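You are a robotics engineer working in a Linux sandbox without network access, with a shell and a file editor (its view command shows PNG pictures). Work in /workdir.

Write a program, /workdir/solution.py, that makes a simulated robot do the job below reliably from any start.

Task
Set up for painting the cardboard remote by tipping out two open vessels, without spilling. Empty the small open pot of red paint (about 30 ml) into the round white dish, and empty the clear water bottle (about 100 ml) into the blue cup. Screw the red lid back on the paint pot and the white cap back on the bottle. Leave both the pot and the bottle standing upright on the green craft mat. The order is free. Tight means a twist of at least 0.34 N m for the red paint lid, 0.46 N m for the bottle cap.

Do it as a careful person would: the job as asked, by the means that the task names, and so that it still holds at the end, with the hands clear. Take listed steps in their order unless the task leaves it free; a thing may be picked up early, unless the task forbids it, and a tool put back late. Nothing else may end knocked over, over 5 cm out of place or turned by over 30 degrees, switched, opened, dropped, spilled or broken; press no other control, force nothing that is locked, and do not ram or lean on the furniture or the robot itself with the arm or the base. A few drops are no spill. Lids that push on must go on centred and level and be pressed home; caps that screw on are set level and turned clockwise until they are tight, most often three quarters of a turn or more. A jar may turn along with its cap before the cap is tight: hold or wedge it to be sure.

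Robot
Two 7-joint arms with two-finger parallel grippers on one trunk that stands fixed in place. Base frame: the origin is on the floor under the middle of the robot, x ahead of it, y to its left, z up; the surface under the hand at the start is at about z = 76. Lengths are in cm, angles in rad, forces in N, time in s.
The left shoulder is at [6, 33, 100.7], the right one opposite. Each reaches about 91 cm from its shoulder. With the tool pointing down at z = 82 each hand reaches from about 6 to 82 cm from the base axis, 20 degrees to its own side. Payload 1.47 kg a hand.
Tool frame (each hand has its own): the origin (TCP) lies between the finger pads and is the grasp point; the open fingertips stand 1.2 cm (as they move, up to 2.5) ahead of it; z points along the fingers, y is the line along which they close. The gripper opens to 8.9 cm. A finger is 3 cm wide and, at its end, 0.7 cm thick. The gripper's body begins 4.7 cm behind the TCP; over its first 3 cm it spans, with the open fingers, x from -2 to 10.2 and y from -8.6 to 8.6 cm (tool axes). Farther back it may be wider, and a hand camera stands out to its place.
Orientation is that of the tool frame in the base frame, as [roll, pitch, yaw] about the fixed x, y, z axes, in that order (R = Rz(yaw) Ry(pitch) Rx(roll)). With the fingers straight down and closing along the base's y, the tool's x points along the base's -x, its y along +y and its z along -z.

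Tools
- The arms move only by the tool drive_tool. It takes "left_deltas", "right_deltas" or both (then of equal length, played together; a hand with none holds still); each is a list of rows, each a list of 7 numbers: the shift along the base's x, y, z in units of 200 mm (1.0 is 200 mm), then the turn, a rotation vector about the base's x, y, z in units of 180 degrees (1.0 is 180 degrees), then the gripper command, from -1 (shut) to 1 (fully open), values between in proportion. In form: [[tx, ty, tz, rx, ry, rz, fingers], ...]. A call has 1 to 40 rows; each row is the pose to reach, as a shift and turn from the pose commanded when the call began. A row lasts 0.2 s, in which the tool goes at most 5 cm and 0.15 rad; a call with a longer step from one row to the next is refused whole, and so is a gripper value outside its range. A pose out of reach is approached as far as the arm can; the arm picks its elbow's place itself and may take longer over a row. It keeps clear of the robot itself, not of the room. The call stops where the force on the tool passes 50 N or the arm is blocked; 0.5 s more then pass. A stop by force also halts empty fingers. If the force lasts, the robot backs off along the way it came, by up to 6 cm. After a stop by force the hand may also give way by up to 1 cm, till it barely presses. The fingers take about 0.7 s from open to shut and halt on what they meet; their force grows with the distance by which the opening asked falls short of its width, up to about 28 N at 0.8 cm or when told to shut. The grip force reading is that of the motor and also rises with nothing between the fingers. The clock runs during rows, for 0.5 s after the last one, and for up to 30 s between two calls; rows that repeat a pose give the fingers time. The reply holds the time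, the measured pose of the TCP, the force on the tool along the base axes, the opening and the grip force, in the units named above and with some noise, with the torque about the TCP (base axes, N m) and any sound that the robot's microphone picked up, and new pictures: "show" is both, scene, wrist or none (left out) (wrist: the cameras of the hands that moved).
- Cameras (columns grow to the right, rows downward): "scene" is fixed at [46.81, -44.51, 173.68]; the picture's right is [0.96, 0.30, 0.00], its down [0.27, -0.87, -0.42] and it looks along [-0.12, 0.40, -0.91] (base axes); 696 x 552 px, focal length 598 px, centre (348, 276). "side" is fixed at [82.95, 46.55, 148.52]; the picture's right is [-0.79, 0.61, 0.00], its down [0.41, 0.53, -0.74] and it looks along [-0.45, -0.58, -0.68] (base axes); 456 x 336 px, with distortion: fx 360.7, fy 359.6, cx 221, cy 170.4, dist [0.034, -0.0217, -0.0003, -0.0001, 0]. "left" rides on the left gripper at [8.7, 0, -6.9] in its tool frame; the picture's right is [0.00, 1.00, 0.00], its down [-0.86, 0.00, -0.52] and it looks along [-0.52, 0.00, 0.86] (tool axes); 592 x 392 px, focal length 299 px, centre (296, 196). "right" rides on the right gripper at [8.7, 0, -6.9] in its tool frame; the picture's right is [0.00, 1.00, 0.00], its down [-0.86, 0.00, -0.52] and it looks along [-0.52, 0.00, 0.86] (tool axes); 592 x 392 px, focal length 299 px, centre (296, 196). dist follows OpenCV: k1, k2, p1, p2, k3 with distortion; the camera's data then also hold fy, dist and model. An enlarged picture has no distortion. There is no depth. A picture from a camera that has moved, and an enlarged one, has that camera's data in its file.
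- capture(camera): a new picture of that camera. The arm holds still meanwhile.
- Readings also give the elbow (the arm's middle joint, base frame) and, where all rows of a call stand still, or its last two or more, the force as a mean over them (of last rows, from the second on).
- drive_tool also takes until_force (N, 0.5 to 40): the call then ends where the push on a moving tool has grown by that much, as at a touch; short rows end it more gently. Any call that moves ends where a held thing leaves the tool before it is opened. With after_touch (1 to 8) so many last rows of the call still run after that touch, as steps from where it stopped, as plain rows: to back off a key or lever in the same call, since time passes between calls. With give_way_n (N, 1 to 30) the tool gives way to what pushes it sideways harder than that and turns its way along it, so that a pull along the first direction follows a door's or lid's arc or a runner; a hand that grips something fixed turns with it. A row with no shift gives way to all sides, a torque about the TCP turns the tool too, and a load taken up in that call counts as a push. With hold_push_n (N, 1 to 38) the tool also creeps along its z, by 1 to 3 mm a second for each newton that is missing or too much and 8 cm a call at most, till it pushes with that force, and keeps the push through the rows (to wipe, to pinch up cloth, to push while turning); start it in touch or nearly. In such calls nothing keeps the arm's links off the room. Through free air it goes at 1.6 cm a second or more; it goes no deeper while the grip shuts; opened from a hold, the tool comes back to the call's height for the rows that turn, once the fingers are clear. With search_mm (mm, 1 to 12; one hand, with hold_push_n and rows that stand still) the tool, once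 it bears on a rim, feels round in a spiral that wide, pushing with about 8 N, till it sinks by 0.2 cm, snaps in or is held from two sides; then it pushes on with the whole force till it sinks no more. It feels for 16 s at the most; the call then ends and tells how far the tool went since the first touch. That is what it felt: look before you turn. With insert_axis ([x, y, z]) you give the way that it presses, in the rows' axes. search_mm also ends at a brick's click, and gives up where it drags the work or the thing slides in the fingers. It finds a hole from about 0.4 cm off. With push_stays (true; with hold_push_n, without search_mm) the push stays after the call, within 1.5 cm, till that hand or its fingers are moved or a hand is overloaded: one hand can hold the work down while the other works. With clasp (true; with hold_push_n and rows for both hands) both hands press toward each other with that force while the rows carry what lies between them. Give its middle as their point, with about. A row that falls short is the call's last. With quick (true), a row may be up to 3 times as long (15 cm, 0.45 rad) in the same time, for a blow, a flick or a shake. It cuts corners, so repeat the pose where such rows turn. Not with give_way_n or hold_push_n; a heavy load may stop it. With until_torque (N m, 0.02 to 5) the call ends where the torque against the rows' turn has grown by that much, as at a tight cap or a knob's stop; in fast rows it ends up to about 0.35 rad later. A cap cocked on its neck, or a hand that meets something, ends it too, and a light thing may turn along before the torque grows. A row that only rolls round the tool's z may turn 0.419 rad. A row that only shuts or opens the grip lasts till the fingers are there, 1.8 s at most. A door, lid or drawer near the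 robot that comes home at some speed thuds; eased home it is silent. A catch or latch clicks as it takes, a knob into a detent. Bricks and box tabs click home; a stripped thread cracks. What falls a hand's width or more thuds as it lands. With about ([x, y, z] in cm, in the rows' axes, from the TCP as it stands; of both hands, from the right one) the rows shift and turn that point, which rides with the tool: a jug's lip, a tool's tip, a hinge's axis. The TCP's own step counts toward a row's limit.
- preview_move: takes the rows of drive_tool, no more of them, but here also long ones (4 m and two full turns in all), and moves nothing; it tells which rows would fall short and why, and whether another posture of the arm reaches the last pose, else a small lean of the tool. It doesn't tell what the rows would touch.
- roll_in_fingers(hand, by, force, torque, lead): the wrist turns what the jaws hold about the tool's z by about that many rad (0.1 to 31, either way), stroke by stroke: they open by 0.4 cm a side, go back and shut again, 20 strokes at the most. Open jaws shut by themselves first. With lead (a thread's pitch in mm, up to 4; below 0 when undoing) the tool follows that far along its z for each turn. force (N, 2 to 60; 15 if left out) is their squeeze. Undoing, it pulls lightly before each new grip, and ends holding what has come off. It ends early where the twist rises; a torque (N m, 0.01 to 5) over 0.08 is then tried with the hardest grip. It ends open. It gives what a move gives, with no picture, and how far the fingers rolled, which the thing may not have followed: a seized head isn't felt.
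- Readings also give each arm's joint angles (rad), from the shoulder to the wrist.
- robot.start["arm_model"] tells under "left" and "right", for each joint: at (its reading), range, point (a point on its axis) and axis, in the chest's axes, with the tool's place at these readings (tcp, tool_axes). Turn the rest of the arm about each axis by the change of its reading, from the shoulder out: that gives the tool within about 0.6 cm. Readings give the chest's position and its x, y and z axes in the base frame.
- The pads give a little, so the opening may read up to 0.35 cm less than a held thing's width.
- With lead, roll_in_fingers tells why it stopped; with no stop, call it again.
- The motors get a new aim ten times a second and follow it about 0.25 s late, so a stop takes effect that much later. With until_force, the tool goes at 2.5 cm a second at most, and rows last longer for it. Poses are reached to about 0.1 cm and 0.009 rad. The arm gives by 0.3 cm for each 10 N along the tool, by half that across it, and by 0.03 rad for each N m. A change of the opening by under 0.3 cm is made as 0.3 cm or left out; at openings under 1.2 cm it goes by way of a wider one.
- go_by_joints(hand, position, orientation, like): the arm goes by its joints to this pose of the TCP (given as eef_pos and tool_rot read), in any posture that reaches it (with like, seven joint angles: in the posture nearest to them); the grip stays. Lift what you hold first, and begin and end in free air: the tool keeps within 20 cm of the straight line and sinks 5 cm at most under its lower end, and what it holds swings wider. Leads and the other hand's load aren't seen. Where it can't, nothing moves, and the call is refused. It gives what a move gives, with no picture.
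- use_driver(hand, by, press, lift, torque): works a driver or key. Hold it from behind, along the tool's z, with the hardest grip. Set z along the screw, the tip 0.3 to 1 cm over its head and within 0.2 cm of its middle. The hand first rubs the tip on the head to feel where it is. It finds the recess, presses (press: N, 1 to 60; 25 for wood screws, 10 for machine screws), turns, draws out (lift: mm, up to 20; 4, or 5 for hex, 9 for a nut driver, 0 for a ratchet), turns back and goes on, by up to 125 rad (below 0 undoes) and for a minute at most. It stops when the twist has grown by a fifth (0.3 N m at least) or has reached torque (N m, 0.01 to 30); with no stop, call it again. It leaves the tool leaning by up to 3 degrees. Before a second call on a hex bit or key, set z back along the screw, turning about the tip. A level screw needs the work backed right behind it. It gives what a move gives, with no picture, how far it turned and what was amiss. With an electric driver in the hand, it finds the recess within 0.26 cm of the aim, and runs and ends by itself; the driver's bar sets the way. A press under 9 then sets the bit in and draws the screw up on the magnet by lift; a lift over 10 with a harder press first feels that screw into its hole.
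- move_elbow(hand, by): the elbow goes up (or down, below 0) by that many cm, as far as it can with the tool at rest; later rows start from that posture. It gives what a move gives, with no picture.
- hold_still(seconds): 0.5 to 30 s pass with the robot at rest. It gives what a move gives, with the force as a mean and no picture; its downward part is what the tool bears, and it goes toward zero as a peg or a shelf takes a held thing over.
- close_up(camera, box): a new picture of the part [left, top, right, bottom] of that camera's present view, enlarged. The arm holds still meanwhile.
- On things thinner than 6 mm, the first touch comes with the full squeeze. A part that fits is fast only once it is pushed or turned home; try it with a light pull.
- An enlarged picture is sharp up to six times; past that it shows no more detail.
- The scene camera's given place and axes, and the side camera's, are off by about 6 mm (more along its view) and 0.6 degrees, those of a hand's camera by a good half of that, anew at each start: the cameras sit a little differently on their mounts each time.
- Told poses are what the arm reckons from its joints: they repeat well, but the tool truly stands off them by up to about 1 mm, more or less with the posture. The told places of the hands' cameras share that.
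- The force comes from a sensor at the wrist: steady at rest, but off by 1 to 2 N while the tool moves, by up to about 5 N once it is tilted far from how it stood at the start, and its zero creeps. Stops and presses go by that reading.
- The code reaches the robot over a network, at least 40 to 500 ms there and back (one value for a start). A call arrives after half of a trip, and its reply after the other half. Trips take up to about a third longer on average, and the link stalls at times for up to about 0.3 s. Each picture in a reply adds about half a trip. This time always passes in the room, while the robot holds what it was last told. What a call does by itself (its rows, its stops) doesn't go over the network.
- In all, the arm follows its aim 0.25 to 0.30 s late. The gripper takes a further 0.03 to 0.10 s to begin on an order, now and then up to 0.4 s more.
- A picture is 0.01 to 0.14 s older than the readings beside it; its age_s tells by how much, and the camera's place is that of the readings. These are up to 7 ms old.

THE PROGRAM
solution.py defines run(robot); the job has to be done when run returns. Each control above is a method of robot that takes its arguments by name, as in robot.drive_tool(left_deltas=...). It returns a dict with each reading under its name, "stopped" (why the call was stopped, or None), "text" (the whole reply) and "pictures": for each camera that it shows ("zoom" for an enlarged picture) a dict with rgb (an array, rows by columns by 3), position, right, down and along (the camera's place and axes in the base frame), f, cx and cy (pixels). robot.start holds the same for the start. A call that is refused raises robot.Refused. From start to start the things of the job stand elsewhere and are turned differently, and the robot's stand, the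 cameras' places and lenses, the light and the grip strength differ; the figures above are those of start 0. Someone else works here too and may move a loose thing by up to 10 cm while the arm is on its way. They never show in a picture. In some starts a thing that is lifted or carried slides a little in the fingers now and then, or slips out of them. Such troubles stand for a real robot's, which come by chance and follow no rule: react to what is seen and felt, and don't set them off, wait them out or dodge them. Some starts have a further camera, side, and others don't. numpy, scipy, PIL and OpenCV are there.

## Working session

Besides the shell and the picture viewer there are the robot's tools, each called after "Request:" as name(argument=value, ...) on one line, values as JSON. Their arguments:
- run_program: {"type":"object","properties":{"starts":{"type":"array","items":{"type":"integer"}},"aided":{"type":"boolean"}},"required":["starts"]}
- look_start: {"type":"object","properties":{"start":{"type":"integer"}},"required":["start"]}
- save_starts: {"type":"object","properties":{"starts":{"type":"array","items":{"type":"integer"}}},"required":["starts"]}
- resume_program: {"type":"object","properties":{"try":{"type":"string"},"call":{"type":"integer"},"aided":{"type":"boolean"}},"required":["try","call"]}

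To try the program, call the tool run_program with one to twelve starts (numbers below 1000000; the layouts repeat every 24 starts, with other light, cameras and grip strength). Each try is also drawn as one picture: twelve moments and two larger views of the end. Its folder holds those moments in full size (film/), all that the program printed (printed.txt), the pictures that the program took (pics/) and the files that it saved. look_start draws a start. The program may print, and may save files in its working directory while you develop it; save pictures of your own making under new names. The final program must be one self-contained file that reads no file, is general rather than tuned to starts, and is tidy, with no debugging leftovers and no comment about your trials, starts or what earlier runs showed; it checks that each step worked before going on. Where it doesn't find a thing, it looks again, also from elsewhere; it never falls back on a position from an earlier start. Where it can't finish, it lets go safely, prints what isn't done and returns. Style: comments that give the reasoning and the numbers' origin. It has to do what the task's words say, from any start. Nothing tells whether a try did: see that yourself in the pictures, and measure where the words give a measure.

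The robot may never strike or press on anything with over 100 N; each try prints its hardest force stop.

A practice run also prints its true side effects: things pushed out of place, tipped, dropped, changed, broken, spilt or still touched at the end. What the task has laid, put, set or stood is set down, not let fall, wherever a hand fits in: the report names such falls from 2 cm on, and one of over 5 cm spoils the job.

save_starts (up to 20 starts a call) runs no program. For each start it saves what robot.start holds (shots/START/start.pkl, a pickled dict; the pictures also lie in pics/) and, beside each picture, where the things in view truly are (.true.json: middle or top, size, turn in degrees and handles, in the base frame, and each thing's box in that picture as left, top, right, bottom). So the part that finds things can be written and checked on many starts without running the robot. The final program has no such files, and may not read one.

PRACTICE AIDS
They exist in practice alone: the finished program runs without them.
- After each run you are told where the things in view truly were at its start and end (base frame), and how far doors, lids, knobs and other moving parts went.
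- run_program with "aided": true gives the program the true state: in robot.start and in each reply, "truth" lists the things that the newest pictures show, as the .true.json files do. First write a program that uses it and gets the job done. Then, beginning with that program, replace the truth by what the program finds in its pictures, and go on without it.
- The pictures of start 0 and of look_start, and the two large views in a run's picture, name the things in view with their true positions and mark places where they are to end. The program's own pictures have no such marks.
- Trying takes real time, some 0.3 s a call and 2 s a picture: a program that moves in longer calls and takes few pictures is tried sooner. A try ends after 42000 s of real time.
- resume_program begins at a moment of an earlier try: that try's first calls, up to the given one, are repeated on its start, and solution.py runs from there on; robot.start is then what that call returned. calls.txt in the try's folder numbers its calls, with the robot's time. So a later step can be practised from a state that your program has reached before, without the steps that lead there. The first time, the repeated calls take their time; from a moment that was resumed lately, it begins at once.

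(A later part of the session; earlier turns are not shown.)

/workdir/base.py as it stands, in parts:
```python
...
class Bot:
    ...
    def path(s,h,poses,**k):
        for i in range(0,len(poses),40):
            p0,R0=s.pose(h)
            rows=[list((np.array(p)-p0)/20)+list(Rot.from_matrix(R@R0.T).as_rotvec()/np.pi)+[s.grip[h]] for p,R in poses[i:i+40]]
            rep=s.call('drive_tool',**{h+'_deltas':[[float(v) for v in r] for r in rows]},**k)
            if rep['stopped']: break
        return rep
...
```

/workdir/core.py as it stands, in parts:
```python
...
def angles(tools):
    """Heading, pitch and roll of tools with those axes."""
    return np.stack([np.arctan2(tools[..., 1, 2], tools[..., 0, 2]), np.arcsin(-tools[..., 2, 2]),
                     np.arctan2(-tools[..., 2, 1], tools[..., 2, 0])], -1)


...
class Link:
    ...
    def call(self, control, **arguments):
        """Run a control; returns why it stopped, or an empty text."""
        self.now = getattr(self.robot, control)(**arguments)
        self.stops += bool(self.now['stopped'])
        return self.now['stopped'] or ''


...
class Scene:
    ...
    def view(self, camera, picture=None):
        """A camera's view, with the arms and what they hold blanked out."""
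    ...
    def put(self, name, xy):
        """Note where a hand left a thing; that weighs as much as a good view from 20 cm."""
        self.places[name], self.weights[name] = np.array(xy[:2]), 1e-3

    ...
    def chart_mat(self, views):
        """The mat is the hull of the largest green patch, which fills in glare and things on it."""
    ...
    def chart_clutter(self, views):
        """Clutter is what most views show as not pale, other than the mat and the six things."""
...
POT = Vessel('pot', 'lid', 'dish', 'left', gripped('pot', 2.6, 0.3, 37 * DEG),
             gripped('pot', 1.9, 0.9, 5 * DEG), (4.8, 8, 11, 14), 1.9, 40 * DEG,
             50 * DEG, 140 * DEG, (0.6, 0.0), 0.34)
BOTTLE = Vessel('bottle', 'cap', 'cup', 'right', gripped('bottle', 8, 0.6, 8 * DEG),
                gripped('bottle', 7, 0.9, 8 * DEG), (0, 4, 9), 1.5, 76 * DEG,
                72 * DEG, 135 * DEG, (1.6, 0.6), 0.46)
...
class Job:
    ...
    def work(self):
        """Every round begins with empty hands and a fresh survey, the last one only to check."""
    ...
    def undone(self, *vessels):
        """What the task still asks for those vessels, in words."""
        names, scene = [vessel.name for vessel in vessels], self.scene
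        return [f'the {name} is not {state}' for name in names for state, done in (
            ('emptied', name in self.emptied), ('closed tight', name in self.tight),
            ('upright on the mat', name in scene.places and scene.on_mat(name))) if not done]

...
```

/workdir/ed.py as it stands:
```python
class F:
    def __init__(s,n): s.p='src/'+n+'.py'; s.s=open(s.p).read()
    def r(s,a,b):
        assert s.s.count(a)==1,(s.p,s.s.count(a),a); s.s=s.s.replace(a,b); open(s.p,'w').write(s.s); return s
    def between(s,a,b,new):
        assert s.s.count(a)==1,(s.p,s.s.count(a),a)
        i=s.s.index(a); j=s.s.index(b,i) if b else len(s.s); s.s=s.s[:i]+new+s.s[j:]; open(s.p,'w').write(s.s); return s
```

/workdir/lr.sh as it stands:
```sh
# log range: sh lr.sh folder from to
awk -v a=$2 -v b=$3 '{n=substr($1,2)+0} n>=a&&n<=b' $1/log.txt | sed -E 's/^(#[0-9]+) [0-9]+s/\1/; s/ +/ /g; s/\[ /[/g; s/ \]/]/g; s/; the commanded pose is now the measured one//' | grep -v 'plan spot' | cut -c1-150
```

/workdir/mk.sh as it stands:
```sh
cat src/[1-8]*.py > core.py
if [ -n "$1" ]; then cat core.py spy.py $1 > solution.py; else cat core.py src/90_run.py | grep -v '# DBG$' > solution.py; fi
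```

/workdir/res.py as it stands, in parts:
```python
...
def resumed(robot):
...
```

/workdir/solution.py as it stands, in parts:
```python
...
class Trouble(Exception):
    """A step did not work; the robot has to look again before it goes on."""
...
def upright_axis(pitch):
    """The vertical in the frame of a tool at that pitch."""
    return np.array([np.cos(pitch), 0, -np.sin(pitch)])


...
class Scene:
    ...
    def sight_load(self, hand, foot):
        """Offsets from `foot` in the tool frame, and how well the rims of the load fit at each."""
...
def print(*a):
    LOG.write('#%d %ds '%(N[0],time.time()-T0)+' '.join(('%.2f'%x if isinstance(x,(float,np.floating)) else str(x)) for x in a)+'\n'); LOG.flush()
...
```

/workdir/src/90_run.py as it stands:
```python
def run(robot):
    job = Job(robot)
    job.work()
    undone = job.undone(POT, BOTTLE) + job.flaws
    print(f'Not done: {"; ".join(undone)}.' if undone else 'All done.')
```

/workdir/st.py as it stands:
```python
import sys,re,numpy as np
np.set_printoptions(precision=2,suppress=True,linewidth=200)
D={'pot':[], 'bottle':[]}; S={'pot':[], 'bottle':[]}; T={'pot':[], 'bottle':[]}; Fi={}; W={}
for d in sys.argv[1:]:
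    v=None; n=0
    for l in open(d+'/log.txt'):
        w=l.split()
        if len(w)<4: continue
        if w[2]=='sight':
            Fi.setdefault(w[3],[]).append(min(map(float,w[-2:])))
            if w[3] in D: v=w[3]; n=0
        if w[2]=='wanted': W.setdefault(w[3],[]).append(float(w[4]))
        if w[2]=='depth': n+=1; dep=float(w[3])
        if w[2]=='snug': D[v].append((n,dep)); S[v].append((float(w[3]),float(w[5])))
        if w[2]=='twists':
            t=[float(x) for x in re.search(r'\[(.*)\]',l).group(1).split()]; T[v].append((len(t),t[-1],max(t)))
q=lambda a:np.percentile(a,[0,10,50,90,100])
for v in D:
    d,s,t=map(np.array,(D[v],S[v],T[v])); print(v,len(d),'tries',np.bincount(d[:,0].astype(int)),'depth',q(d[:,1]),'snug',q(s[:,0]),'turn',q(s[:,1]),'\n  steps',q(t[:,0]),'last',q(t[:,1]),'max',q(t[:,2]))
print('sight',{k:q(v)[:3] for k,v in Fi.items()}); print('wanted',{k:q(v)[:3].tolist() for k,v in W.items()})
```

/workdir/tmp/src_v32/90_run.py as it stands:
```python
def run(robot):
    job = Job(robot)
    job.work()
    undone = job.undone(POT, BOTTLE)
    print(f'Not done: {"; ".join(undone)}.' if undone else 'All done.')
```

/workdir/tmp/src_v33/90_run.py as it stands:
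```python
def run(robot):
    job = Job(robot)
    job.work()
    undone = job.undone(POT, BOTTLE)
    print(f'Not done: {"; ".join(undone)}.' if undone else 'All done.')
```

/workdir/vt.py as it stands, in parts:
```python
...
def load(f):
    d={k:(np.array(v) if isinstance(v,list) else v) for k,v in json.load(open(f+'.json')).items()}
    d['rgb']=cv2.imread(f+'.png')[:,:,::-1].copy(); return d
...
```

Request:
run_program(starts=[92,87,101,96,98,102,76,68], aided=true)

```text
start 92: the program ran to its end; ended at 473 s after 273 calls; force stops 0; side effects: none; picture: runs/034_start92/film.png
truly, at the start (base frame, cm): red paint pot middle [45.1, 26.3, 78.7], turned -95.0 degrees; mixing dish middle [26.2, -4.3, 77.5], turned -19.0 degrees; green craft mat top [53.4, 2.9, 76.3], turned 8.0 degrees; water bottle middle [41.3, -15.2, 84.4], turned 164.0 degrees; brush water cup middle [28.1, -18.0, 80.3], turned -89.0 degrees; bottle cap middle [52.0, -23.4, 76.8], turned -90.0 degrees; red paint lid middle [29.1, 16.7, 76.6], turned -90.0 degrees; green craft mat middle [53.4, 2.9, 76.1], turned 7.0 degrees; remote shell middle [60.2, -43.0, 77.7], turned -69.0 degrees; card offcut middle [55.8, 23.0, 76.5], turned 40.0 degrees; cover panel middle [57.7, -43.4, 76.1], turned -69.0 degrees; open glue tube middle [52.4, -48.8, 76.3], turned 158.0 degrees; card offcut middle [54.8, 27.1, 76.5], turned -65.0 degrees; card offcut middle [59.9, 22.7, 76.5], turned -20.0 degrees; scrap tray middle [59.2, 25.1, 77.5], turned -90.0 degrees; card offcut middle [58.0, 26.3, 76.5], turned -110.0 degrees
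truly, at the end (base frame, cm): red paint pot middle [41.6, 9.0, 79.0], turned 135.0 degrees; mixing dish middle [26.2, -4.3, 77.5], turned -19.0 degrees; green craft mat top [53.4, 2.9, 76.3], turned 8.0 degrees; water bottle middle [44.3, -4.5, 84.7], turned 125.0 degrees; brush water cup middle [28.1, -18.0, 80.3], turned -89.0 degrees; bottle cap middle [44.3, -4.5, 92.7], turned 141.0 degrees; red paint lid middle [41.6, 9.0, 81.5], turned 55.0 degrees; card offcut middle [54.8, 27.1, 76.5], turned -65.0 degrees; card offcut middle [55.8, 23.0, 76.5], turned 40.0 degrees; card offcut middle [58.0, 26.3, 76.5], turned -110.0 degrees; scrap tray middle [59.2, 25.1, 77.5], turned -90.0 degrees; remote shell middle [60.2, -43.0, 77.7], turned -69.0 degrees

start 87: the program ran to its end; ended at 475 s after 279 calls; force stops 0; side effects: none; picture: runs/034_start87/film.png
truly, at the start (base frame, cm): red paint pot middle [29.8, 29.9, 78.7], turned -126.0 degrees; mixing dish middle [39.3, 3.0, 77.5], turned 98.0 degrees; green craft mat top [60.1, 0.9, 76.3], turned -74.0 degrees; water bottle middle [44.4, -35.2, 84.4], turned -180.0 degrees; brush water cup middle [40.7, -10.1, 80.3], turned -98.0 degrees; bottle cap middle [56.1, -19.9, 76.8], turned -83.0 degrees; red paint lid middle [28.4, 17.0, 76.6], turned -83.0 degrees; card offcut middle [54.2, 26.6, 76.5], turned 47.0 degrees; green craft mat middle [60.1, 0.9, 76.1], turned -75.0 degrees
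truly, at the end (base frame, cm): red paint pot middle [50.7, 9.2, 79.0], turned -168.0 degrees; mixing dish middle [39.3, 3.0, 77.5], turned 98.0 degrees; green craft mat top [60.1, 0.9, 76.3], turned -74.0 degrees; water bottle middle [54.2, -4.8, 84.7], turned 121.0 degrees; brush water cup middle [40.7, -10.1, 80.3], turned -98.0 degrees; bottle cap middle [54.2, -4.8, 92.7], turned 141.0 degrees; card offcut middle [52.6, 30.5, 76.5], turned -58.0 degrees; card offcut middle [54.2, 26.6, 76.5], turned 47.0 degrees; red paint lid middle [50.7, 9.2, 81.5], turned -8.0 degrees; card offcut middle [55.9, 30.1, 76.5], turned -103.0 degrees; scrap tray middle [57.2, 29.1, 77.5], turned -83.0 degrees; card offcut middle [58.3, 26.8, 76.5], turned -13.0 degrees; card offcut middle [59.1, 31.7, 76.5], turned 17.0 degrees; card offcut middle [61.0, 29.0, 76.5], turned 132.0 degrees

start 101: the program ran to its end; ended at 646 s after 323 calls; force stops 0; side effects: none; picture: runs/034_start101/film.png
truly, at the start (base frame, cm): red paint pot middle [42.5, 31.4, 78.7], turned -60.0 degrees; mixing dish middle [49.3, 19.1, 77.5], turned -26.0 degrees; green craft mat top [68.9, 11.1, 76.3], turned -84.0 degrees; water bottle middle [45.2, -35.5, 84.4], turned 158.0 degrees; brush water cup middle [44.8, 3.5, 80.3], turned 133.0 degrees; red paint lid middle [34.9, 22.4, 76.6], turned -84.0 degrees; bottle cap middle [62.2, -14.8, 76.8], turned -84.0 degrees
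truly, at the end (base frame, cm): red paint pot middle [65.0, 17.2, 79.0], turned -105.0 degrees; mixing dish middle [49.3, 19.1, 77.5], turned -26.0 degrees; green craft mat top [68.9, 11.1, 76.3], turned -84.0 degrees; water bottle middle [63.1, 0.9, 84.7], turned 86.0 degrees; brush water cup middle [44.8, 3.5, 80.3], turned 133.0 degrees; card offcut middle [59.2, 35.7, 76.5], turned -59.0 degrees; card offcut middle [60.8, 31.7, 76.5], turned 46.0 degrees; red paint lid middle [65.0, 17.2, 81.5], turned 57.0 degrees

start 96: the program ran to its end; ended at 593 s after 317 calls; force stops 0; side effects: none; picture: runs/034_start96/film.png
truly, at the start (base frame, cm): red paint pot middle [53.4, 16.5, 78.7], turned -116.0 degrees; mixing dish middle [35.5, -10.9, 77.5], turned -93.0 degrees; green craft mat top [69.7, 2.9, 76.3], turned -92.0 degrees; water bottle middle [35.8, -36.9, 84.4], turned -85.0 degrees; brush water cup middle [51.5, -6.5, 80.3], turned -141.0 degrees; bottle cap middle [59.5, -21.8, 76.8], turned -92.0 degrees; red paint lid middle [37.6, 18.8, 76.6], turned -92.0 degrees; cover panel middle [64.8, -42.0, 76.1], turned -70.0 degrees; open glue tube middle [59.4, -47.3, 76.3], turned 157.0 degrees; remote shell middle [67.3, -41.6, 77.7], turned -70.0 degrees
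truly, at the end (base frame, cm): red paint pot middle [62.2, 10.0, 79.0], turned -177.0 degrees; mixing dish middle [35.5, -10.9, 77.5], turned -93.0 degrees; green craft mat top [69.7, 2.9, 76.3], turned -92.0 degrees; water bottle middle [67.0, -7.4, 84.7], turned 176.0 degrees; brush water cup middle [51.5, -6.5, 80.3], turned -141.0 degrees; bottle cap middle [67.0, -7.4, 92.7], turned 119.0 degrees

start 98: the program ran to its end; ended at 568 s after 318 calls; force stops 0; side effects: none; picture: runs/034_start98/film.png
truly, at the start (base frame, cm): red paint pot middle [32.7, 28.3, 78.7], turned -124.0 degrees; mixing dish middle [41.5, -3.1, 77.5], turned 92.0 degrees; green craft mat top [69.9, 6.5, 76.3], turned -84.0 degrees; water bottle middle [45.8, -28.2, 84.4], turned 165.0 degrees; brush water cup middle [47.7, -13.9, 80.3], turned -44.0 degrees; red paint lid middle [36.1, 18.2, 76.6], turned -84.0 degrees; bottle cap middle [63.0, -19.3, 76.8], turned -84.0 degrees; card offcut middle [62.0, 27.2, 76.5], turned 46.0 degrees; card offcut middle [60.5, 31.2, 76.5], turned -59.0 degrees
truly, at the end (base frame, cm): red paint pot middle [62.1, 13.4, 79.0], turned -163.0 degrees; mixing dish middle [41.5, -3.1, 77.5], turned 92.0 degrees; green craft mat top [70.0, 6.6, 76.3], turned -84.0 degrees; water bottle middle [63.8, -3.4, 84.7], turned 94.0 degrees; brush water cup middle [47.7, -13.9, 80.3], turned -44.0 degrees; bottle cap middle [63.8, -3.4, 92.7], turned 146.0 degrees; card offcut middle [60.5, 31.2, 76.5], turned -59.0 degrees; red paint lid middle [62.1, 13.4, 81.5], turned 51.0 degrees

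start 102: the program ran to its end; ended at 694 s after 353 calls; force stops 0; side effects: none; picture: runs/034_start102/film.png
truly, at the start (base frame, cm): red paint pot middle [29.5, 6.1, 78.7], turned -166.0 degrees; mixing dish middle [40.6, 7.1, 77.5], turned -1.0 degrees; green craft mat top [62.2, -1.9, 76.3], turned -96.0 degrees; water bottle middle [39.6, -38.7, 84.4], turned -154.0 degrees; brush water cup middle [25.5, -19.5, 80.3], turned -23.0 degrees; red paint lid middle [31.3, 16.1, 76.6], turned -96.0 degrees; bottle cap middle [50.3, -25.9, 76.8], turned -96.0 degrees; card offcut middle [58.5, 19.9, 76.5], turned 34.0 degrees; green craft mat middle [62.2, -1.9, 76.1], turned -97.0 degrees; card offcut middle [57.8, 24.1, 76.5], turned -71.0 degrees; card offcut middle [62.5, 19.2, 76.5], turned -26.0 degrees; scrap tray middle [61.9, 21.7, 77.5], turned -96.0 degrees; card offcut middle [60.9, 23.0, 76.5], turned -116.0 degrees; remote shell middle [56.7, -46.1, 77.7], turned -74.0 degrees; cover panel middle [54.1, -46.4, 76.1], turned -74.0 degrees; open glue tube middle [48.4, -51.3, 76.3], turned 153.0 degrees
truly, at the end (base frame, cm): red paint pot middle [57.3, 5.6, 79.0], turned -172.0 degrees; mixing dish middle [40.6, 7.1, 77.5], turned -1.0 degrees; green craft mat top [62.2, -1.9, 76.3], turned -96.0 degrees; water bottle middle [64.7, -13.5, 84.7], turned 135.0 degrees; brush water cup middle [25.5, -19.5, 80.3], turned -23.0 degrees; bottle cap middle [64.7, -13.5, 92.7], turned -56.0 degrees; card offcut middle [57.8, 24.1, 76.5], turned -71.0 degrees; remote shell middle [56.7, -46.1, 77.7], turned -74.0 degrees; cover panel middle [54.1, -46.4, 76.1], turned -74.0 degrees; open glue tube middle [48.4,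 -51.3, 76.3], turned 153.0 degrees

start 76: the program ran to its end; ended at 558 s after 272 calls; force stops 0; side effects: none; picture: runs/034_start76/film.png
truly, at the start (base frame, cm): red paint pot middle [42.8, 33.0, 78.7], turned 30.0 degrees; mixing dish middle [43.8, 3.3, 77.5], turned -138.0 degrees; green craft mat top [65.1, 3.4, 76.3], turned 95.0 degrees; water bottle middle [58.3, -33.8, 84.4], turned 104.0 degrees; brush water cup middle [39.3, -19.0, 80.3], turned 158.0 degrees; red paint lid middle [36.7, 18.6, 76.6], turned -86.0 degrees
truly, at the end (base frame, cm): red paint pot middle [57.6, 13.8, 79.0], turned -47.0 degrees; mixing dish middle [43.8, 3.3, 77.5], turned -138.0 degrees; green craft mat top [65.2, 3.4, 76.3], turned 95.0 degrees; water bottle middle [58.8, -5.2, 84.7], turned 28.0 degrees; brush water cup middle [39.3, -19.0, 80.3], turned 158.0 degrees; bottle cap middle [58.8, -5.2, 92.7], turned 133.0 degrees; red paint lid middle [57.6, 13.8, 81.5], turned 54.0 degrees; card offcut middle [61.5, 30.9, 76.5], turned -61.0 degrees
truly, parts that move: glue timer dial turns from 0 (shut) to 355 (open) degrees: 0 at the start, 0 to 0 on the way, 0 at the end

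start 68: the program ran to its end; ended at 995 s after 481 calls; force stops 0; side effects: none; picture: runs/034_start68/film.png
truly, at the start (base frame, cm): red paint pot middle [45.1, 26.3, 78.7], turned -95.0 degrees; mixing dish middle [26.2, -4.3, 77.5], turned -19.0 degrees; green craft mat top [53.4, 2.9, 76.3], turned 8.0 degrees; water bottle middle [41.3, -15.2, 84.4], turned 164.0 degrees; brush water cup middle [28.1, -18.0, 80.3], turned -89.0 degrees; red paint lid middle [29.1, 16.7, 76.6], turned -90.0 degrees; card offcut middle [55.8, 23.0, 76.5], turned 40.0 degrees; card offcut middle [54.8, 27.1, 76.5], turned -65.0 degrees; scrap tray middle [59.2, 25.1, 77.5], turned -90.0 degrees; card offcut middle [58.0, 26.3, 76.5], turned -110.0 degrees; card offcut middle [59.9, 22.7, 76.5], turned -20.0 degrees; green craft mat middle [53.4, 2.9, 76.1], turned 7.0 degrees; card offcut middle [61.4, 27.5, 76.5], turned 10.0 degrees; card offcut middle [63.0, 24.6, 76.5], turned 125.0 degrees; bottle cap middle [52.0, -23.4, 76.8], turned -90.0 degrees; sanding block middle [73.7, 26.0, 77.5], turned -85.0 degrees
truly, at the end (base frame, cm): red paint pot middle [41.7, 8.9, 79.0], turned 134.0 degrees; mixing dish middle [26.2, -4.3, 77.5], turned -19.0 degrees; green craft mat top [53.4, 2.9, 76.3], turned 8.0 degrees; water bottle middle [47.1, -4.5, 84.7], turned 122.0 degrees; brush water cup middle [28.1, -18.0, 80.3], turned -89.0 degrees; bottle cap middle [47.1, -4.5, 92.7], turned -121.0 degrees; red paint lid middle [41.7, 8.9, 81.5], turned 53.0 degrees; card offcut middle [54.8, 27.1, 76.5], turned -65.0 degrees; card offcut middle [55.8, 23.0, 76.5], turned 40.0 degrees; card offcut middle [58.0, 26.3, 76.5], turned -110.0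 degrees; scrap tray middle [59.2, 25.1, 77.5], turned -90.0 degrees; open glue tube middle [52.4, -48.8, 76.3], turned 158.0 degrees; remote shell middle [60.2, -43.0, 77.7], turned -69.0 degrees
```

```bash
cd /workdir && sh mk.sh && for d in runs/034_*; do echo "== $d"; grep -h "Looking\|SLID\|undone\|STOP\|SHORT\|sound\|hear" $d/log.txt | cut -c1-170; grep -h " grip " $d/log.txt | awk '{printf "%s %s/%s; ",$4,$6,$8}'; grep -h " red " $d/log.txt | awk '{printf "red %s ",$4}'; echo; grep -h survey $d/log.txt | cut -c1-130; done; python st.py runs/034_* | cut -c1-200
```

```text
== runs/034_start101
#174 1480s SLID [-0.42 -0.08 -1.23]
#174 1480s Looking again: the bottle has slid in the right hand.
#323 2226s undone [] {'drive_tool': 1781, 'go_by_joints': 105, 'capture': 168, 'hold_still': 69, 'close_up': 16} cpu 68
pot 0.00/0.92; pot -0.08/0.85; lid 0.00/0.81; bottle -0.05/0.96; bottle 0.00/1.16; bottle 0.00/1.12; cap 0.00/1.21; red 0.09 red 1.00 
#18 86s survey lid 0.3 cup 0.1 bottle 0.5 dish 0.2 cap 0.0 pot 0.0 mat area 673 real 86
#150 1393s survey pot 0.3 cup 0.2 bottle 0.4 cap 0.0 dish 0.3 mat area 673 real 1393
#198 1572s survey pot 0.3 cup 0.2 bottle 0.4 cap 0.0 dish 0.3 mat area 673 real 1572
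#323 2226s survey pot 0.3 bottle 0.2 cup 0.2 dish 0.3 mat area 673 real 2226
== runs/034_start102
#24 124s    SHORT [ 1.12  0.25  0.4   1.98 -0.65  1.72  2.61] [22.83 -1.16 93.8 ] [23.67 -0.16 84.8   0.87  0.65  0.  ] [ 1.9 -1.1 -1.1] ['left hand out of reach, approac
#24 124s Looking again: the left hand did not reach its goal.
#254 1942s SLID [-0.88  0.16  1.04]
#254 1942s Looking again: the cap has slid in the right hand.
#353 2317s undone [] {'drive_tool': 1824, 'go_by_joints': 134, 'capture': 157, 'hold_still': 72, 'close_up': 21} cpu 89
pot 0.00/1.08; pot 0.00/0.96; lid 0.00/0.92; bottle -0.04/1.17; bottle 0.00/0.99; cap 0.00/1.04; cap 0.00/1.05; red 0.14 red 1.00 
#18 86s survey cup 0.2 cap 0.3 dish 0.3 bottle 0.1 lid 0.4 pot 0.6 mat area 657 real 86
#40 188s survey cup 0.2 cap 0.3 dish 0.3 lid 0.5 bottle 0.0 pot 0.6 mat area 657 real 188
#171 1456s survey pot 0.3 cap 0.3 cup 0.2 bottle 0.1 dish 0.3 mat area 657 real 1456
#279 2057s survey pot 0.3 cup 0.2 cap 0.4 dish 0.4 bottle 0.5 mat area 657 real 2057
#353 2317s survey pot 0.4 cup 0.2 bottle 0.3 dish 0.3 mat area 657 real 2317
== runs/034_start68
#171 1499s SLID [-1.19  0.    0.17]
#171 1499s Looking again: the bottle has slid in the right hand.
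#278 2070s SLID [ 0.   -0.16 -0.56]
#278 2070s Looking again: the cap has slid in the right hand.
#331 2263s SLID [-0. -0.  2.]
#331 2263s Looking again: the cap has slid in the right hand.
#384 2450s SLID [-0. -0.  2.]
#384 2450s Looking again: the cap has slid in the right hand.
#481 2848s undone [] {'drive_tool': 2186, 'go_by_joints': 134, 'capture': 290, 'hold_still': 66, 'close_up': 37} cpu 127
pot -0.09/0.95; pot -0.09/0.86; lid 0.00/0.84; bottle -0.03/0.59; bottle -0.03/0.87; bottle 0.00/0.90; cap -0.03/1.09; cap -0.03/0.62; cap 0.00/0.63; cap -0.03/0.66; red 0.20 red 1.00 
#18 71s survey cup 0.4 pot 0.2 bottle 0.3 lid 0.1 cap 0.3 dish 0.2 mat area 667 real 71
#147 1424s survey cup 0.4 bottle 0.4 pot 0.3 cap 0.3 dish 0.4 mat area 667 real 1424
#195 1595s survey cup 0.4 pot 0.3 bottle 0.4 cap 0.3 dish 0.3 mat area 667 real 1595
#303 2172s survey cup 0.4 pot 0.3 cap 0.2 dish 0.4 bottle 0.4 mat area 667 real 2172
#356 2357s survey cup 0.4 pot 0.2 cap 0.2 dish 0.3 bottle 0.3 mat area 667 real 2357
#409 2549s survey cup 0.4 pot 0.3 cap 0.2 dish 0.4 bottle 0.3 mat area 667 real 2549
#481 2848s survey cup 0.4 pot 0.2 bottle 0.3 dish 0.3 mat area 667 real 2848
== runs/034_start76
#272 2036s undone [] {'drive_tool': 1637, 'go_by_joints': 89, 'capture': 148, 'hold_still': 73, 'close_up': 18} cpu 51
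pot 0.00/0.94; pot 0.00/0.97; lid 0.00/0.86; bottle 0.00/1.13; bottle 0.03/1.06; cap 0.00/1.17; red 0.12 red 1.00 
#18 84s survey dish 0.2 lid 0.2 cup 0.2 cap 0.2 bottle 0.4 pot 0.2 mat area 656 real 84
#148 1368s survey pot 0.2 cup 0.2 cap 0.2 dish 0.2 bottle 0.4 mat area 656 real 1368
#272 2036s survey pot 0.1 bottle 0.1 cup 0.2 dish 0.3 mat area 656 real 2036
== runs/034_start87
#172 1452s SLID [-0.11 -0.08 -0.23]
#279 2028s undone [] {'drive_tool': 1713, 'go_by_joints': 93, 'capture': 78, 'hold_still': 60, 'close_up': 11} cpu 54
pot 0.00/0.89; pot -0.04/0.84; lid -0.04/0.93; bottle 0.00/1.00; bottle 0.00/0.99; bottle 0.00/1.03; cap 0.00/1.38; red 0.11 red 1.00 
#18 78s survey cap 0.4 bottle 0.0 dish 0.4 cup 0.3 lid 0.5 pot 0.5 mat area 655 real 78
#148 1391s survey cap 0.4 bottle 0.0 pot 0.5 cup 0.3 dish 0.4 mat area 655 real 1391
#279 2028s survey bottle 0.3 pot 0.5 cup 0.3 dish 0.4 mat area 655 real 2028
== runs/034_start92
#273 1972s undone [] {'drive_tool': 1644, 'go_by_joints': 97, 'capture': 76, 'hold_still': 77, 'close_up': 12} cpu 52
pot -0.04/0.90; pot -0.04/0.89; lid 0.00/0.78; bottle 0.00/1.11; bottle 0.00/1.00; cap 0.00/1.22; red 0.08 red 1.00 
#18 73s survey lid 0.0 cup 0.3 dish 0.2 cap 0.5 pot 0.2 bottle 0.3 mat area 655 real 73
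#148 1322s survey pot 0.2 cup 0.3 bottle 0.3 cap 0.4 dish 0.3 mat area 655 real 1322
#273 1972s survey cup 0.4 bottle 0.3 pot 0.1 dish 0.3 mat area 655 real 1972
== runs/034_start96
#117 1222s Looking again: the right hand did not reach its goal.
#315 2176s undone [] {'drive_tool': 1764, 'go_by_joints': 141, 'capture': 115, 'hold_still': 64, 'close_up': 16} cpu 63
pot -0.10/1.00; pot -0.15/0.91; lid 0.00/0.87; bottle 0.00/1.06; bottle 0.00/1.13; cap 0.00/1.18; red 0.08 red 1.00 
#18 70s survey dish 0.3 bottle 0.4 cup 0.5 cap 0.5 lid 0.5 pot 0.5 mat area 641 real 70
#138 1329s survey pot 0.6 cap 0.5 bottle 0.4 cup 0.5 dish 0.4 mat area 641 real 1329
#189 1578s survey pot 0.6 bottle 0.4 cap 0.5 cup 0.5 dish 0.4 mat area 641 real 1578
#315 2176s survey pot 0.6 bottle 0.5 cup 0.5 dish 0.4 mat area 641 real 2176
== runs/034_start98
#117 1205s Looking again: the right hand did not reach its goal.
#316 2165s undone [] {'drive_tool': 1776, 'go_by_joints': 143, 'capture': 92, 'hold_still': 65, 'close_up': 15} cpu 63
pot 0.00/0.95; pot 0.00/0.87; lid 0.00/0.82; bottle 0.00/1.08; bottle 0.00/1.02; cap 0.00/1.11; red 0.02 red 1.00 
#18 67s survey cup 0.2 lid 0.2 dish 0.2 bottle 0.5 cap 0.3 pot 0.3 mat area 649 real 67
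#138 1307s survey pot 0.4 cup 0.2 bottle 0.4 cap 0.2 dish 0.3 mat area 649 real 1307
#190 1561s survey pot 0.3 cup 0.2 bottle 0.4 cap 0.3 dish 0.3 mat area 649 real 1561
#316 2165s survey bottle 0.2 cup 0.2 pot 0.3 dish 0.2 mat area 649 real 2165
pot 8 tries [0 8] depth [0.52 0.52 0.54 0.58 0.62] snug [0.77 0.78 0.81 0.84 0.86] turn [320. 320. 320. 320. 320.] 
  steps [4.  4.  4.5 5.  5. ] last [0.48 0.48 0.5  0.53 0.53] max [0.48 0.48 0.5  0.53 0.53]
bottle 8 tries [0 8] depth [0.9  0.92 0.95 1.03 1.16] snug [1.17 1.18 1.22 1.31 1.46] turn [319.26 319.78 320.   320.   320.  ] 
  steps [4.  4.7 5.  5.3 6. ] last [0.63 0.64 0.71 0.73 0.73] max [0.63 0.64 0.71 0.73 0.73]
sight {'lid': array([0.71, 0.75, 0.88]), 'pot': array([0.84, 0.86, 0.92]), 'cap': array([0.6 , 0.61, 0.65]), 'bottle': array([0.69, 0.71, 0.73])}
wanted {'pot': [0.42, 0.598, 0.99], 'dish': [0.84, 0.868, 0.96], 'lid': [0.67, 0.677, 0.86], 'bottle': [0.62, 0.72, 0.835], 'cup': [1.0, 1.048, 1.08], 'cap': [0.52, 0.574, 0.68]}
```

```bash
cd /workdir && sh lr.sh runs/034_start68 160 180 | cut -c1-150; echo ...; sh lr.sh runs/034_start68 255 450 | grep -v "wanted\|plan" | cut -c1-150
```

```text
#162 wanted bottle 0.86 2.70 0.86
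#164 true bottle world [41.3 -15.2 84.4] -> right [0.41 0.05 0.98] tilt 0 yaw 166.00
#165 in hand bottle [0.08 0. 1.12] 0.59
#169 plan pour 0.94 heads 90.00 160.00
#170 true bottle right [0.41 0.05 0.98] -> right [-0.41 -0.03 0.83] tilt 4 yaw -125.00
#171 in hand bottle [-1.19 0. 0.17] 0.35 0.00
#171 grip bottle gap -0.03 ratio 0.59
#171 SLID [-1.19 0. 0.17]
#171 Looking again: the bottle has slid in the right hand.
#178 true bottle right [-0.41 -0.03 0.83] -> world [40.6 -14.9 84.4] tilt 0 yaw -155.00
...
#256 sight cap [51.8 -23.56 76.] [51.82 -23.54 76.] [52.04 -23.31 76.] 1.01 1.01 0.65 0.60
#259 true cap world [52. -23.4 76.8] -> right [-0.07 -0.05 1.8] tilt 0 yaw -90.00
#260 true cap right [-0.07 -0.05 1.8] -> world [52. -23.4 76.8] tilt 0 yaw -90.00
#262 true cap world [52. -23.4 76.8] -> right [0.09 -0.04 1.83] tilt 0 yaw -90.00
#263 in hand cap [-0.32 0. 0.16] 0.41
#275 true cap right [0.09 -0.04 1.83] -> right [-0.01 0.02 1.32] tilt 0 yaw 119.00
#276 sight bottle [47.11 -4.12 76.3] [46.67 -4.21 76.3] [47.39 -4.2 76.3] 0.99 0.99 0.73 0.77
#278 in hand cap [0. -0.16 -0.56] 0.45 0.17
#278 grip cap gap -0.03 ratio 1.09
#278 SLID [0. -0.16 -0.56]
#278 Looking again: the cap has slid in the right hand.
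#286 true cap right [-0.01 0.02 1.32] -> world [53.2 5.2 77.1] tilt 0 yaw 119.00
#303 survey cup 0.4 pot 0.3 cap 0.2 dish 0.4 bottle 0.4 mat area 667 real 2172
#312 sight cap [53.1 5.03 76.3] [53.14 5.02 76.3] [53.29 5.34 76.3] 1.00 1.00 0.81 0.81
#315 true cap world [53.2 5.2 77.1] -> right [-0.03 0.02 1.81] tilt 0 yaw 119.00
#316 in hand cap [-0.24 0. 0.] 0.74
#329 sight bottle [46.83 -4.44 76.3] [46.67 -4.19 76.3] [47.39 -4.19 76.3] 0.99 0.99 0.74 0.77
#331 in hand cap [-0.24 0. 0.08] 0.46 0.42
#331 grip cap gap -0.03 ratio 0.62
#331 SLID [-0. -0. 2.]
#331 Looking again: the cap has slid in the right hand.
#338 true mat world [53.4 2.9 76.1] -> right [0.25 -2.1 2.74] tilt 0 yaw 7.00
#339 true cap right [-0.03 0.02 1.81] -> world [53.2 5. 77.1] tilt 0 yaw 34.00
#339 true mat right [0.25 -2.1 2.74] -> world [53.4 2.9 76.1] tilt 0 yaw 7.00
#356 survey cup 0.4 pot 0.2 cap 0.2 dish 0.3 bottle 0.3 mat area 667 real 2357
#365 sight cap [53.07 4.8 76.3] [53.07 4.8 76.3] [53.23 5.15 76.3] 1.00 1.00 0.82 0.81
#368 true cap world [53.2 5. 77.1] -> right [-0.01 -0.05 1.82] tilt 0 yaw 34.00
#369 in hand cap [-0.24 0. 0.] 0.76
#382 sight bottle [46.89 -4.48 76.3] [46.69 -4.16 76.3] [47.42 -4.18 76.3] 0.99 0.99 0.75 0.77
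#384 in hand cap [-0.16 -0.08 0.16] 0.48 0.45
#384 grip cap gap 0.00 ratio 0.63
#384 SLID [-0. -0. 2.]
#384 Looking again: the cap has slid in the right hand.
#391 true mat world [53.4 2.9 76.1] -> right [0.22 -1.94 2.81] tilt 0 yaw 7.00
#392 true cap right [-0.01 -0.05 1.82] -> world [53.2 4.8 77.1] tilt 0 yaw -56.00
#392 true mat right [0.22 -1.94 2.81] -> world [53.4 2.9 76.1] tilt 0 yaw 7.00
#409 survey cup 0.4 pot 0.3 cap 0.2 dish 0.4 bottle 0.3 mat area 667 real 2549
#418 sight cap [53.03 4.63 76.3] [53.04 4.63 76.3] [53.2 4.97 76.3] 1.00 1.00 0.83 0.80
#421 true cap world [53.2 4.8 77.1] -> right [0.03 0.02 1.79] tilt 0 yaw -56.00
#421 true mat world [53.4 2.9 76.1] -> right [1.95 0.22 2.78] tilt 0 yaw 7.00
#422 in hand cap [-0.32 -0.08 0.08] 0.67
#427 true mat right [1.95 0.22 2.78] -> world [53.4 2.9 76.1] tilt 0 yaw 7.00
#435 sight bottle [46.87 -4.47 76.3] [46.7 -4.18 76.3] [47.42 -4.2 76.3] 0.99 0.99 0.75 0.77
#437 in hand cap [-0.16 0. 0.] 0.44 0.43
#437 grip cap gap -0.03 ratio 0.66
#439 depth 0.97
#444 snug 1.23 turned 320.00
#445 true cap right [0.03 0.02 1.79] -> world [47.1 -4.4 92.7] tilt 0 yaw -99.00
#447 true cap world [47.1 -4.4 92.7] -> right [0.17 -0.01 1.78] tilt 0 yaw -99.00
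```

```bash
cd /workdir && cat > tmp/e35.py <<'E'
import sys; sys.path.insert(0,'.')
from ed import F
j=F('60_job')
j.r("# of the newest grasp: the camera's bias, fit and gap","# of the newest grasp: the camera's bias, and the gap")
j.between("        bias = offsets[np.argmax","    # -- what has slipped out",'''        self.grip = offsets[np.argmax(fit - 0.06 * (offsets ** 2).sum(1))], hand.gap
        print('in hand', hand.load.name, self.grip[0], fit.max())  # DBG

    def follow_slide(self, hand, most=np.inf):
        """Bring the place of an upright load in the hand up to date. True if it has slid.

        After a slide of more than `most` the grip is not to be trusted: the load is put back.
        """
        (bias, gap), axis = self.grip, upright_axis(hand.load.pitch)
        offsets, fit = self.scene.sight_load(hand, hand.load.foot + bias)
        # One camera tells distance poorly, so of two like fits the slide straight down is taken.
        best = np.argmax(fit - 0.1 * np.linalg.norm(np.cross(offsets, axis), axis=1))
        print('in hand', hand.load.name, offsets[best], fit[best], fit[np.linalg.norm(offsets, axis=1) < 0.13].max())  # DBG
        print('grip', hand.load.name, 'gap', hand.gap - gap)  # DBG
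        if hand.gap < gap - 0.5:
            # That is more than the pads give: the vessel hangs by its neck, where it may lean and
            # fit nowhere. Necks begin about 2 cm over the grip.
            slide = -2 * axis
        elif fit[best] > 0.1 + 1.3 * fit[np.linalg.norm(offsets, axis=1) < 0.13].max():
            # The background changes on the way, so only a fit that is better by a third counts.
            slide = offsets[best]
        else:
            return False
        print('SLID', slide)  # DBG
        hand.load = hand.load._replace(foot=hand.load.foot + slide * [1, 0, 1])
        if np.linalg.norm(slide) > most:
            raise Trouble(f'the {hand.load.name} has slid in the {hand.name} hand')
        return True

''')
E
python tmp/e35.py && sh mk.sh && awk 'length>100' solution.py; python -c "import solution"; grep -c DBG solution.py; md5sum solution.py; cp solution.py tmp/solution_v35.py; rm -rf tmp/src_v35; cp -r src tmp/src_v35; sh lr.sh runs/034_start96 105 140 | cut -c1-150;  sh lr.sh runs/034_start98 105 165 | cut -c1-150
```

```text
0
d9631cb58b522c385a2b5e4de5c35a39  solution.py
#106 depth 0.53
#107 true pot world [62.3 9.9 79.] -> world [62.3 9.6 79.] tilt 0 yaw -132.00
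#109 true pot world [62.3 9.6 79.] -> world [62.3 9.9 79.] tilt 0 yaw -176.00
#111 snug 0.77 turned 320.00
#112 true lid left [0.09 -0.02 1.89] -> world [62.2 10.1 81.5] tilt 0 yaw 62.00
#114 true lid world [62.2 10.1 81.5] -> left [-0.05 -0.03 1.83] tilt 0 yaw 62.00
#115 true pot world [62.3 9.9 79.] -> world [62.1 10.1 83.9] tilt 1 yaw -176.00
#117 Looking again: the right hand did not reach its goal.
#119 true pot world [62.1 10.1 83.9] -> world [62.1 10.1 83.] tilt 1 yaw -176.00
#120 true pot world [62.1 10.1 83.] -> world [62.2 10. 79.] tilt 0 yaw -176.00
#121 true lid left [-0.05 -0.03 1.83] -> world [62.1 10. 81.5] tilt 0 yaw 62.00
#138 survey pot 0.6 cap 0.5 bottle 0.4 cup 0.5 dish 0.4 mat area 641 real 1329
#138 plan top 0.95 [61.55 9.97 88.4 -1.31 1.57 0.]
#106 depth 0.52
#110 true pot world [62.3 12.9 79.] -> world [62.3 13.2 79.] tilt 0 yaw -162.00
#111 snug 0.79 turned 320.00
#112 true lid left [-0.06 -0.04 1.92] -> world [62.2 13.4 81.5] tilt 0 yaw 70.00
#114 true lid world [62.2 13.4 81.5] -> left [-0.08 -0.01 1.94] tilt 1 yaw 70.00
#115 true pot world [62.3 13.2 79.] -> world [62.1 13.3 83.9] tilt 2 yaw -162.00
#117 Looking again: the right hand did not reach its goal.
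#119 true pot world [62.1 13.3 83.9] -> world [62.2 13.3 83.] tilt 1 yaw -162.00
#120 true pot world [62.2 13.3 83.] -> world [62.2 13.3 79.1] tilt 2 yaw -162.00
#121 true lid left [-0.08 -0.01 1.94] -> world [62.2 13.4 81.5] tilt 0 yaw 70.00
#138 survey pot 0.4 cup 0.2 bottle 0.4 cap 0.2 dish 0.3 mat area 649 real 1307
#138 plan top 0.95 [61.85 13.37 88.4 -1.31 1.57 0.]
#144 wanted pot 0.95 2.80 0.95
#147 sight lid [61.93 13.26 80.9] [62.06 13.19 80.9] [62.35 13.47 80.9] 1.01 0.97 0.71 0.79
#150 true lid world [62.2 13.4 81.5] -> left [0.11 -0.02 1.89] tilt 0 yaw 70.00
#151 true lid left [0.11 -0.02 1.89] -> world [62.1 13.4 81.5] tilt 0 yaw 70.00
#153 true lid world [62.1 13.4 81.5] -> left [-0.05 -0.06 1.91] tilt 0 yaw 70.00
#154 true lid left [-0.05 -0.06 1.91] -> world [62.1 13.4 81.5] tilt 0 yaw 70.00
#156 true lid world [62.1 13.4 81.5] -> left [0.04 -0.01 1.86] tilt 0 yaw 70.00
#157 true pot world [62.2 13.3 79.1] -> world [62.1 13.4 83.8] tilt 0 yaw -162.00
#161 true pot world [62.1 13.4 83.8] -> right [0.78 0.03 0.73] tilt 0 yaw -162.00
#161 true lid left [0.04 -0.01 1.86] -> right [3.27 0.16 0.6] tilt 0 yaw 70.00
```

```bash
cd /workdir && cat res.py; echo ----; cat r2.py; sed -n 30,47p runs/033_start92/calls.txt; ls shots | head -60 | tr '\n' ' '
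```

```text
AM={"left": {"at": [1.57237, -0.74264, -0.85067, 2.03837, -0.53285, 1.63555, -2.30453], "range": [[-3.05433, 3.05433], [-2.02458, 2.05949], [-3.05433, 3.05433], [-0.05236, 3.15905], [-3.05433, 3.05433], [-1.65806, 3.10669], [-3.05433, 3.05433]], "point": [[6.0, 33.0, 0.0], [6.0, 33.0, 0.0], [6.03, 52.81, 21.58], [9.97, 50.26, 23.93], [35.55, 27.9, 32.84], [35.55, 27.9, 32.84], [40.64, 22.25, 23.15]], "axis": [[0.0, 0.0, -1.0], [1.0, -0.0016, 0.0], [-0.0011, -0.6762, -0.7367], [0.6604, 0.5527, -0.5083], [-0.6698, 0.7396, -0.0661], [0.7413, 0.6712, -0.0017], [0.0004, 0.0021, 1.0]], "slides": [0, 0, 0, 0, 0, 0, 0], "tcp": [40.64, 22.22, 8.17], "tool_axes": [[-1.0, -0.0022, 0.0004], [-0.0022, 1.0, -0.0021], [-0.0004, -0.0021, -1.0]]}, "right": {"at": [1.56486, -0.58102, -0.88837, 2.00207, -0.44139, 1.53519, -2.36003], "range": [[-3.05433, 3.05433], [-2.02458, 2.05949], [-3.05433, 3.05433], [-0.05236, 3.15905], [-3.05433, 3.05433], [-1.65806, 3.10669], [-3.05433, 3.05433]], "point": [[6.0, -33.0, 0.0], [6.0, -33.0, 0.0], [5.9, -49.08, 24.49], [10.0, -46.34, 26.31], [36.79, -24.39, 32.12], [36.79, -24.39, 32.12], [42.19, -19.04, 22.42]], "axis": [[0.0, 0.0, 1.0], [-1.0, 0.0059, 0.0], [-0.0033, -0.5488, 0.8359], [-0.6268, 0.6525, 0.4259], [0.7092, 0.7042, -0.035], [-0.7046, 0.7096, -0.0012], [0.0013, -0.0004, -1.0]], "slides": [0, 0, 0, 0, 0, 0, 0], "tcp": [42.21, -19.04, 7.44], "tool_axes": [[-1.0, -0.0003, -0.0013], [-0.0003, 1.0, -0.0004], [0.0013, -0.0004, -1.0]]}}
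def resumed(robot):
    sp=Spy(robot); st=dict(robot.start); st.setdefault('arm_model',AM)
    if 'left_eef_pos' not in st or 'chest axes' not in st: st={**st,**sp.hold_still(seconds=0.5)}
    st['pictures']={c:sp.capture(camera=c)['pictures'][c] for c in ('scene','left','right')}
    sp.start=st; job=Job(sp)
    for h in job.hands.values():
        if h.reading('grasp_force')>10: h.order=-1.0
    return job
----
import pickle
def run(robot):
    pickle.dump({k:v for k,v in robot.start.items() if k!='pictures'},open('state.pkl','wb'))
    print(robot.start['right_joint angles'],robot.start['right_eef_pos'],robot.start['right_tool_rot'])
30 53.2 s capture
31 53.3 s capture
32 53.4 s capture
33 53.5 s capture
34 56.3 s drive_tool
35 58.1 s drive_tool
36 58.1 s capture
37 58.4 s capture
38 58.5 s capture
39 58.6 s capture
40 58.7 s capture
41 65.2 s drive_tool
42 65.2 s capture
43 65.5 s capture
44 65.6 s capture
45 65.7 s capture
46 65.8 s capture
47 68.0 s hold_still
0 1 10 11 12 13 14 15 16 17 18 19 2 20 21 22 23 3 4 5 6 7 8 9 
```

```bash
cd /workdir && cat res.py > r3.py && cat >> r3.py <<'E'
def run(robot):
    job=resumed(robot); L,R=job.hands['left'],job.hands['right']; sc=job.scene
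    for h in (L,R): h.key=np.array([*h.position,*angles(h.tool)])
    L.load=POT.grip; L.around=True
    views=[sc.view(c) for c in sc.white]; sc.chart_mat(views)
    for k,p in dict(pot=(45.1,26.3),dish=(26.2,-4.3),bottle=(41.3,-15.2),cup=(28.1,-18),cap=(52,-23.4),lid=(29.1,16.7)).items(): sc.put(k,np.array(p))
    sc.chart_clutter(views)
    job.grip=np.array([-.08,.08,-.24]),5.1
    print('gap',L.gap,L.key)
    try: print('slid',job.follow_slide(L,1))
    except Trouble as t: print('Looking again',t)
    job.link.call('hold_still',seconds=.5)
    job.work(); print('undone',job.undone(POT,BOTTLE)+job.flaws)
E
sh mk.sh r3.py
```

```text
(no output)
```

Request:
resume_program(try="033_start92", call=41, aided=true)

```text
start 92: the program ran to its end; ended at 919 s after 470 calls; force stops 0; side effects: none; picture: runs/035_start92/film.png
truly, at the start (base frame, cm): red paint pot middle [45.1, 26.3, 78.7], turned -95.0 degrees; mixing dish middle [26.2, -4.3, 77.5], turned -19.0 degrees; green craft mat top [53.4, 2.9, 76.3], turned 8.0 degrees; water bottle middle [41.3, -15.2, 84.4], turned 164.0 degrees; brush water cup middle [28.1, -18.0, 80.3], turned -89.0 degrees; bottle cap middle [52.0, -23.4, 76.8], turned -90.0 degrees; red paint lid middle [29.1, 16.7, 76.6], turned -90.0 degrees; green craft mat middle [53.4, 2.9, 76.1], turned 7.0 degrees; remote shell middle [60.2, -43.0, 77.7], turned -69.0 degrees; card offcut middle [55.8, 23.0, 76.5], turned 40.0 degrees; cover panel middle [57.7, -43.4, 76.1], turned -69.0 degrees; open glue tube middle [52.4, -48.8, 76.3], turned 158.0 degrees; card offcut middle [54.8, 27.1, 76.5], turned -65.0 degrees; card offcut middle [59.9, 22.7, 76.5], turned -20.0 degrees; scrap tray middle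 [59.2, 25.1, 77.5], turned -90.0 degrees; card offcut middle [58.0, 26.3, 76.5], turned -110.0 degrees
truly, at the end (base frame, cm): red paint pot middle [48.1, 9.0, 79.0], turned -151.0 degrees; mixing dish middle [26.2, -4.3, 77.5], turned -19.0 degrees; green craft mat top [53.1, 3.0, 76.3], turned 8.0 degrees; water bottle middle [43.6, -4.1, 84.7], turned 125.0 degrees; brush water cup middle [28.1, -18.0, 80.3], turned -89.0 degrees; bottle cap middle [43.6, -4.1, 92.7], turned 48.0 degrees; red paint lid middle [48.1, 9.0, 81.5], turned 39.0 degrees; card offcut middle [54.8, 27.1, 76.5], turned -65.0 degrees; card offcut middle [55.8, 23.0, 76.5], turned 40.0 degrees; card offcut middle [58.0, 26.3, 76.5], turned -110.0 degrees; scrap tray middle [59.2, 25.1, 77.5], turned -90.0 degrees; remote shell middle [60.2, -43.0, 77.7], turned -69.0 degrees
```

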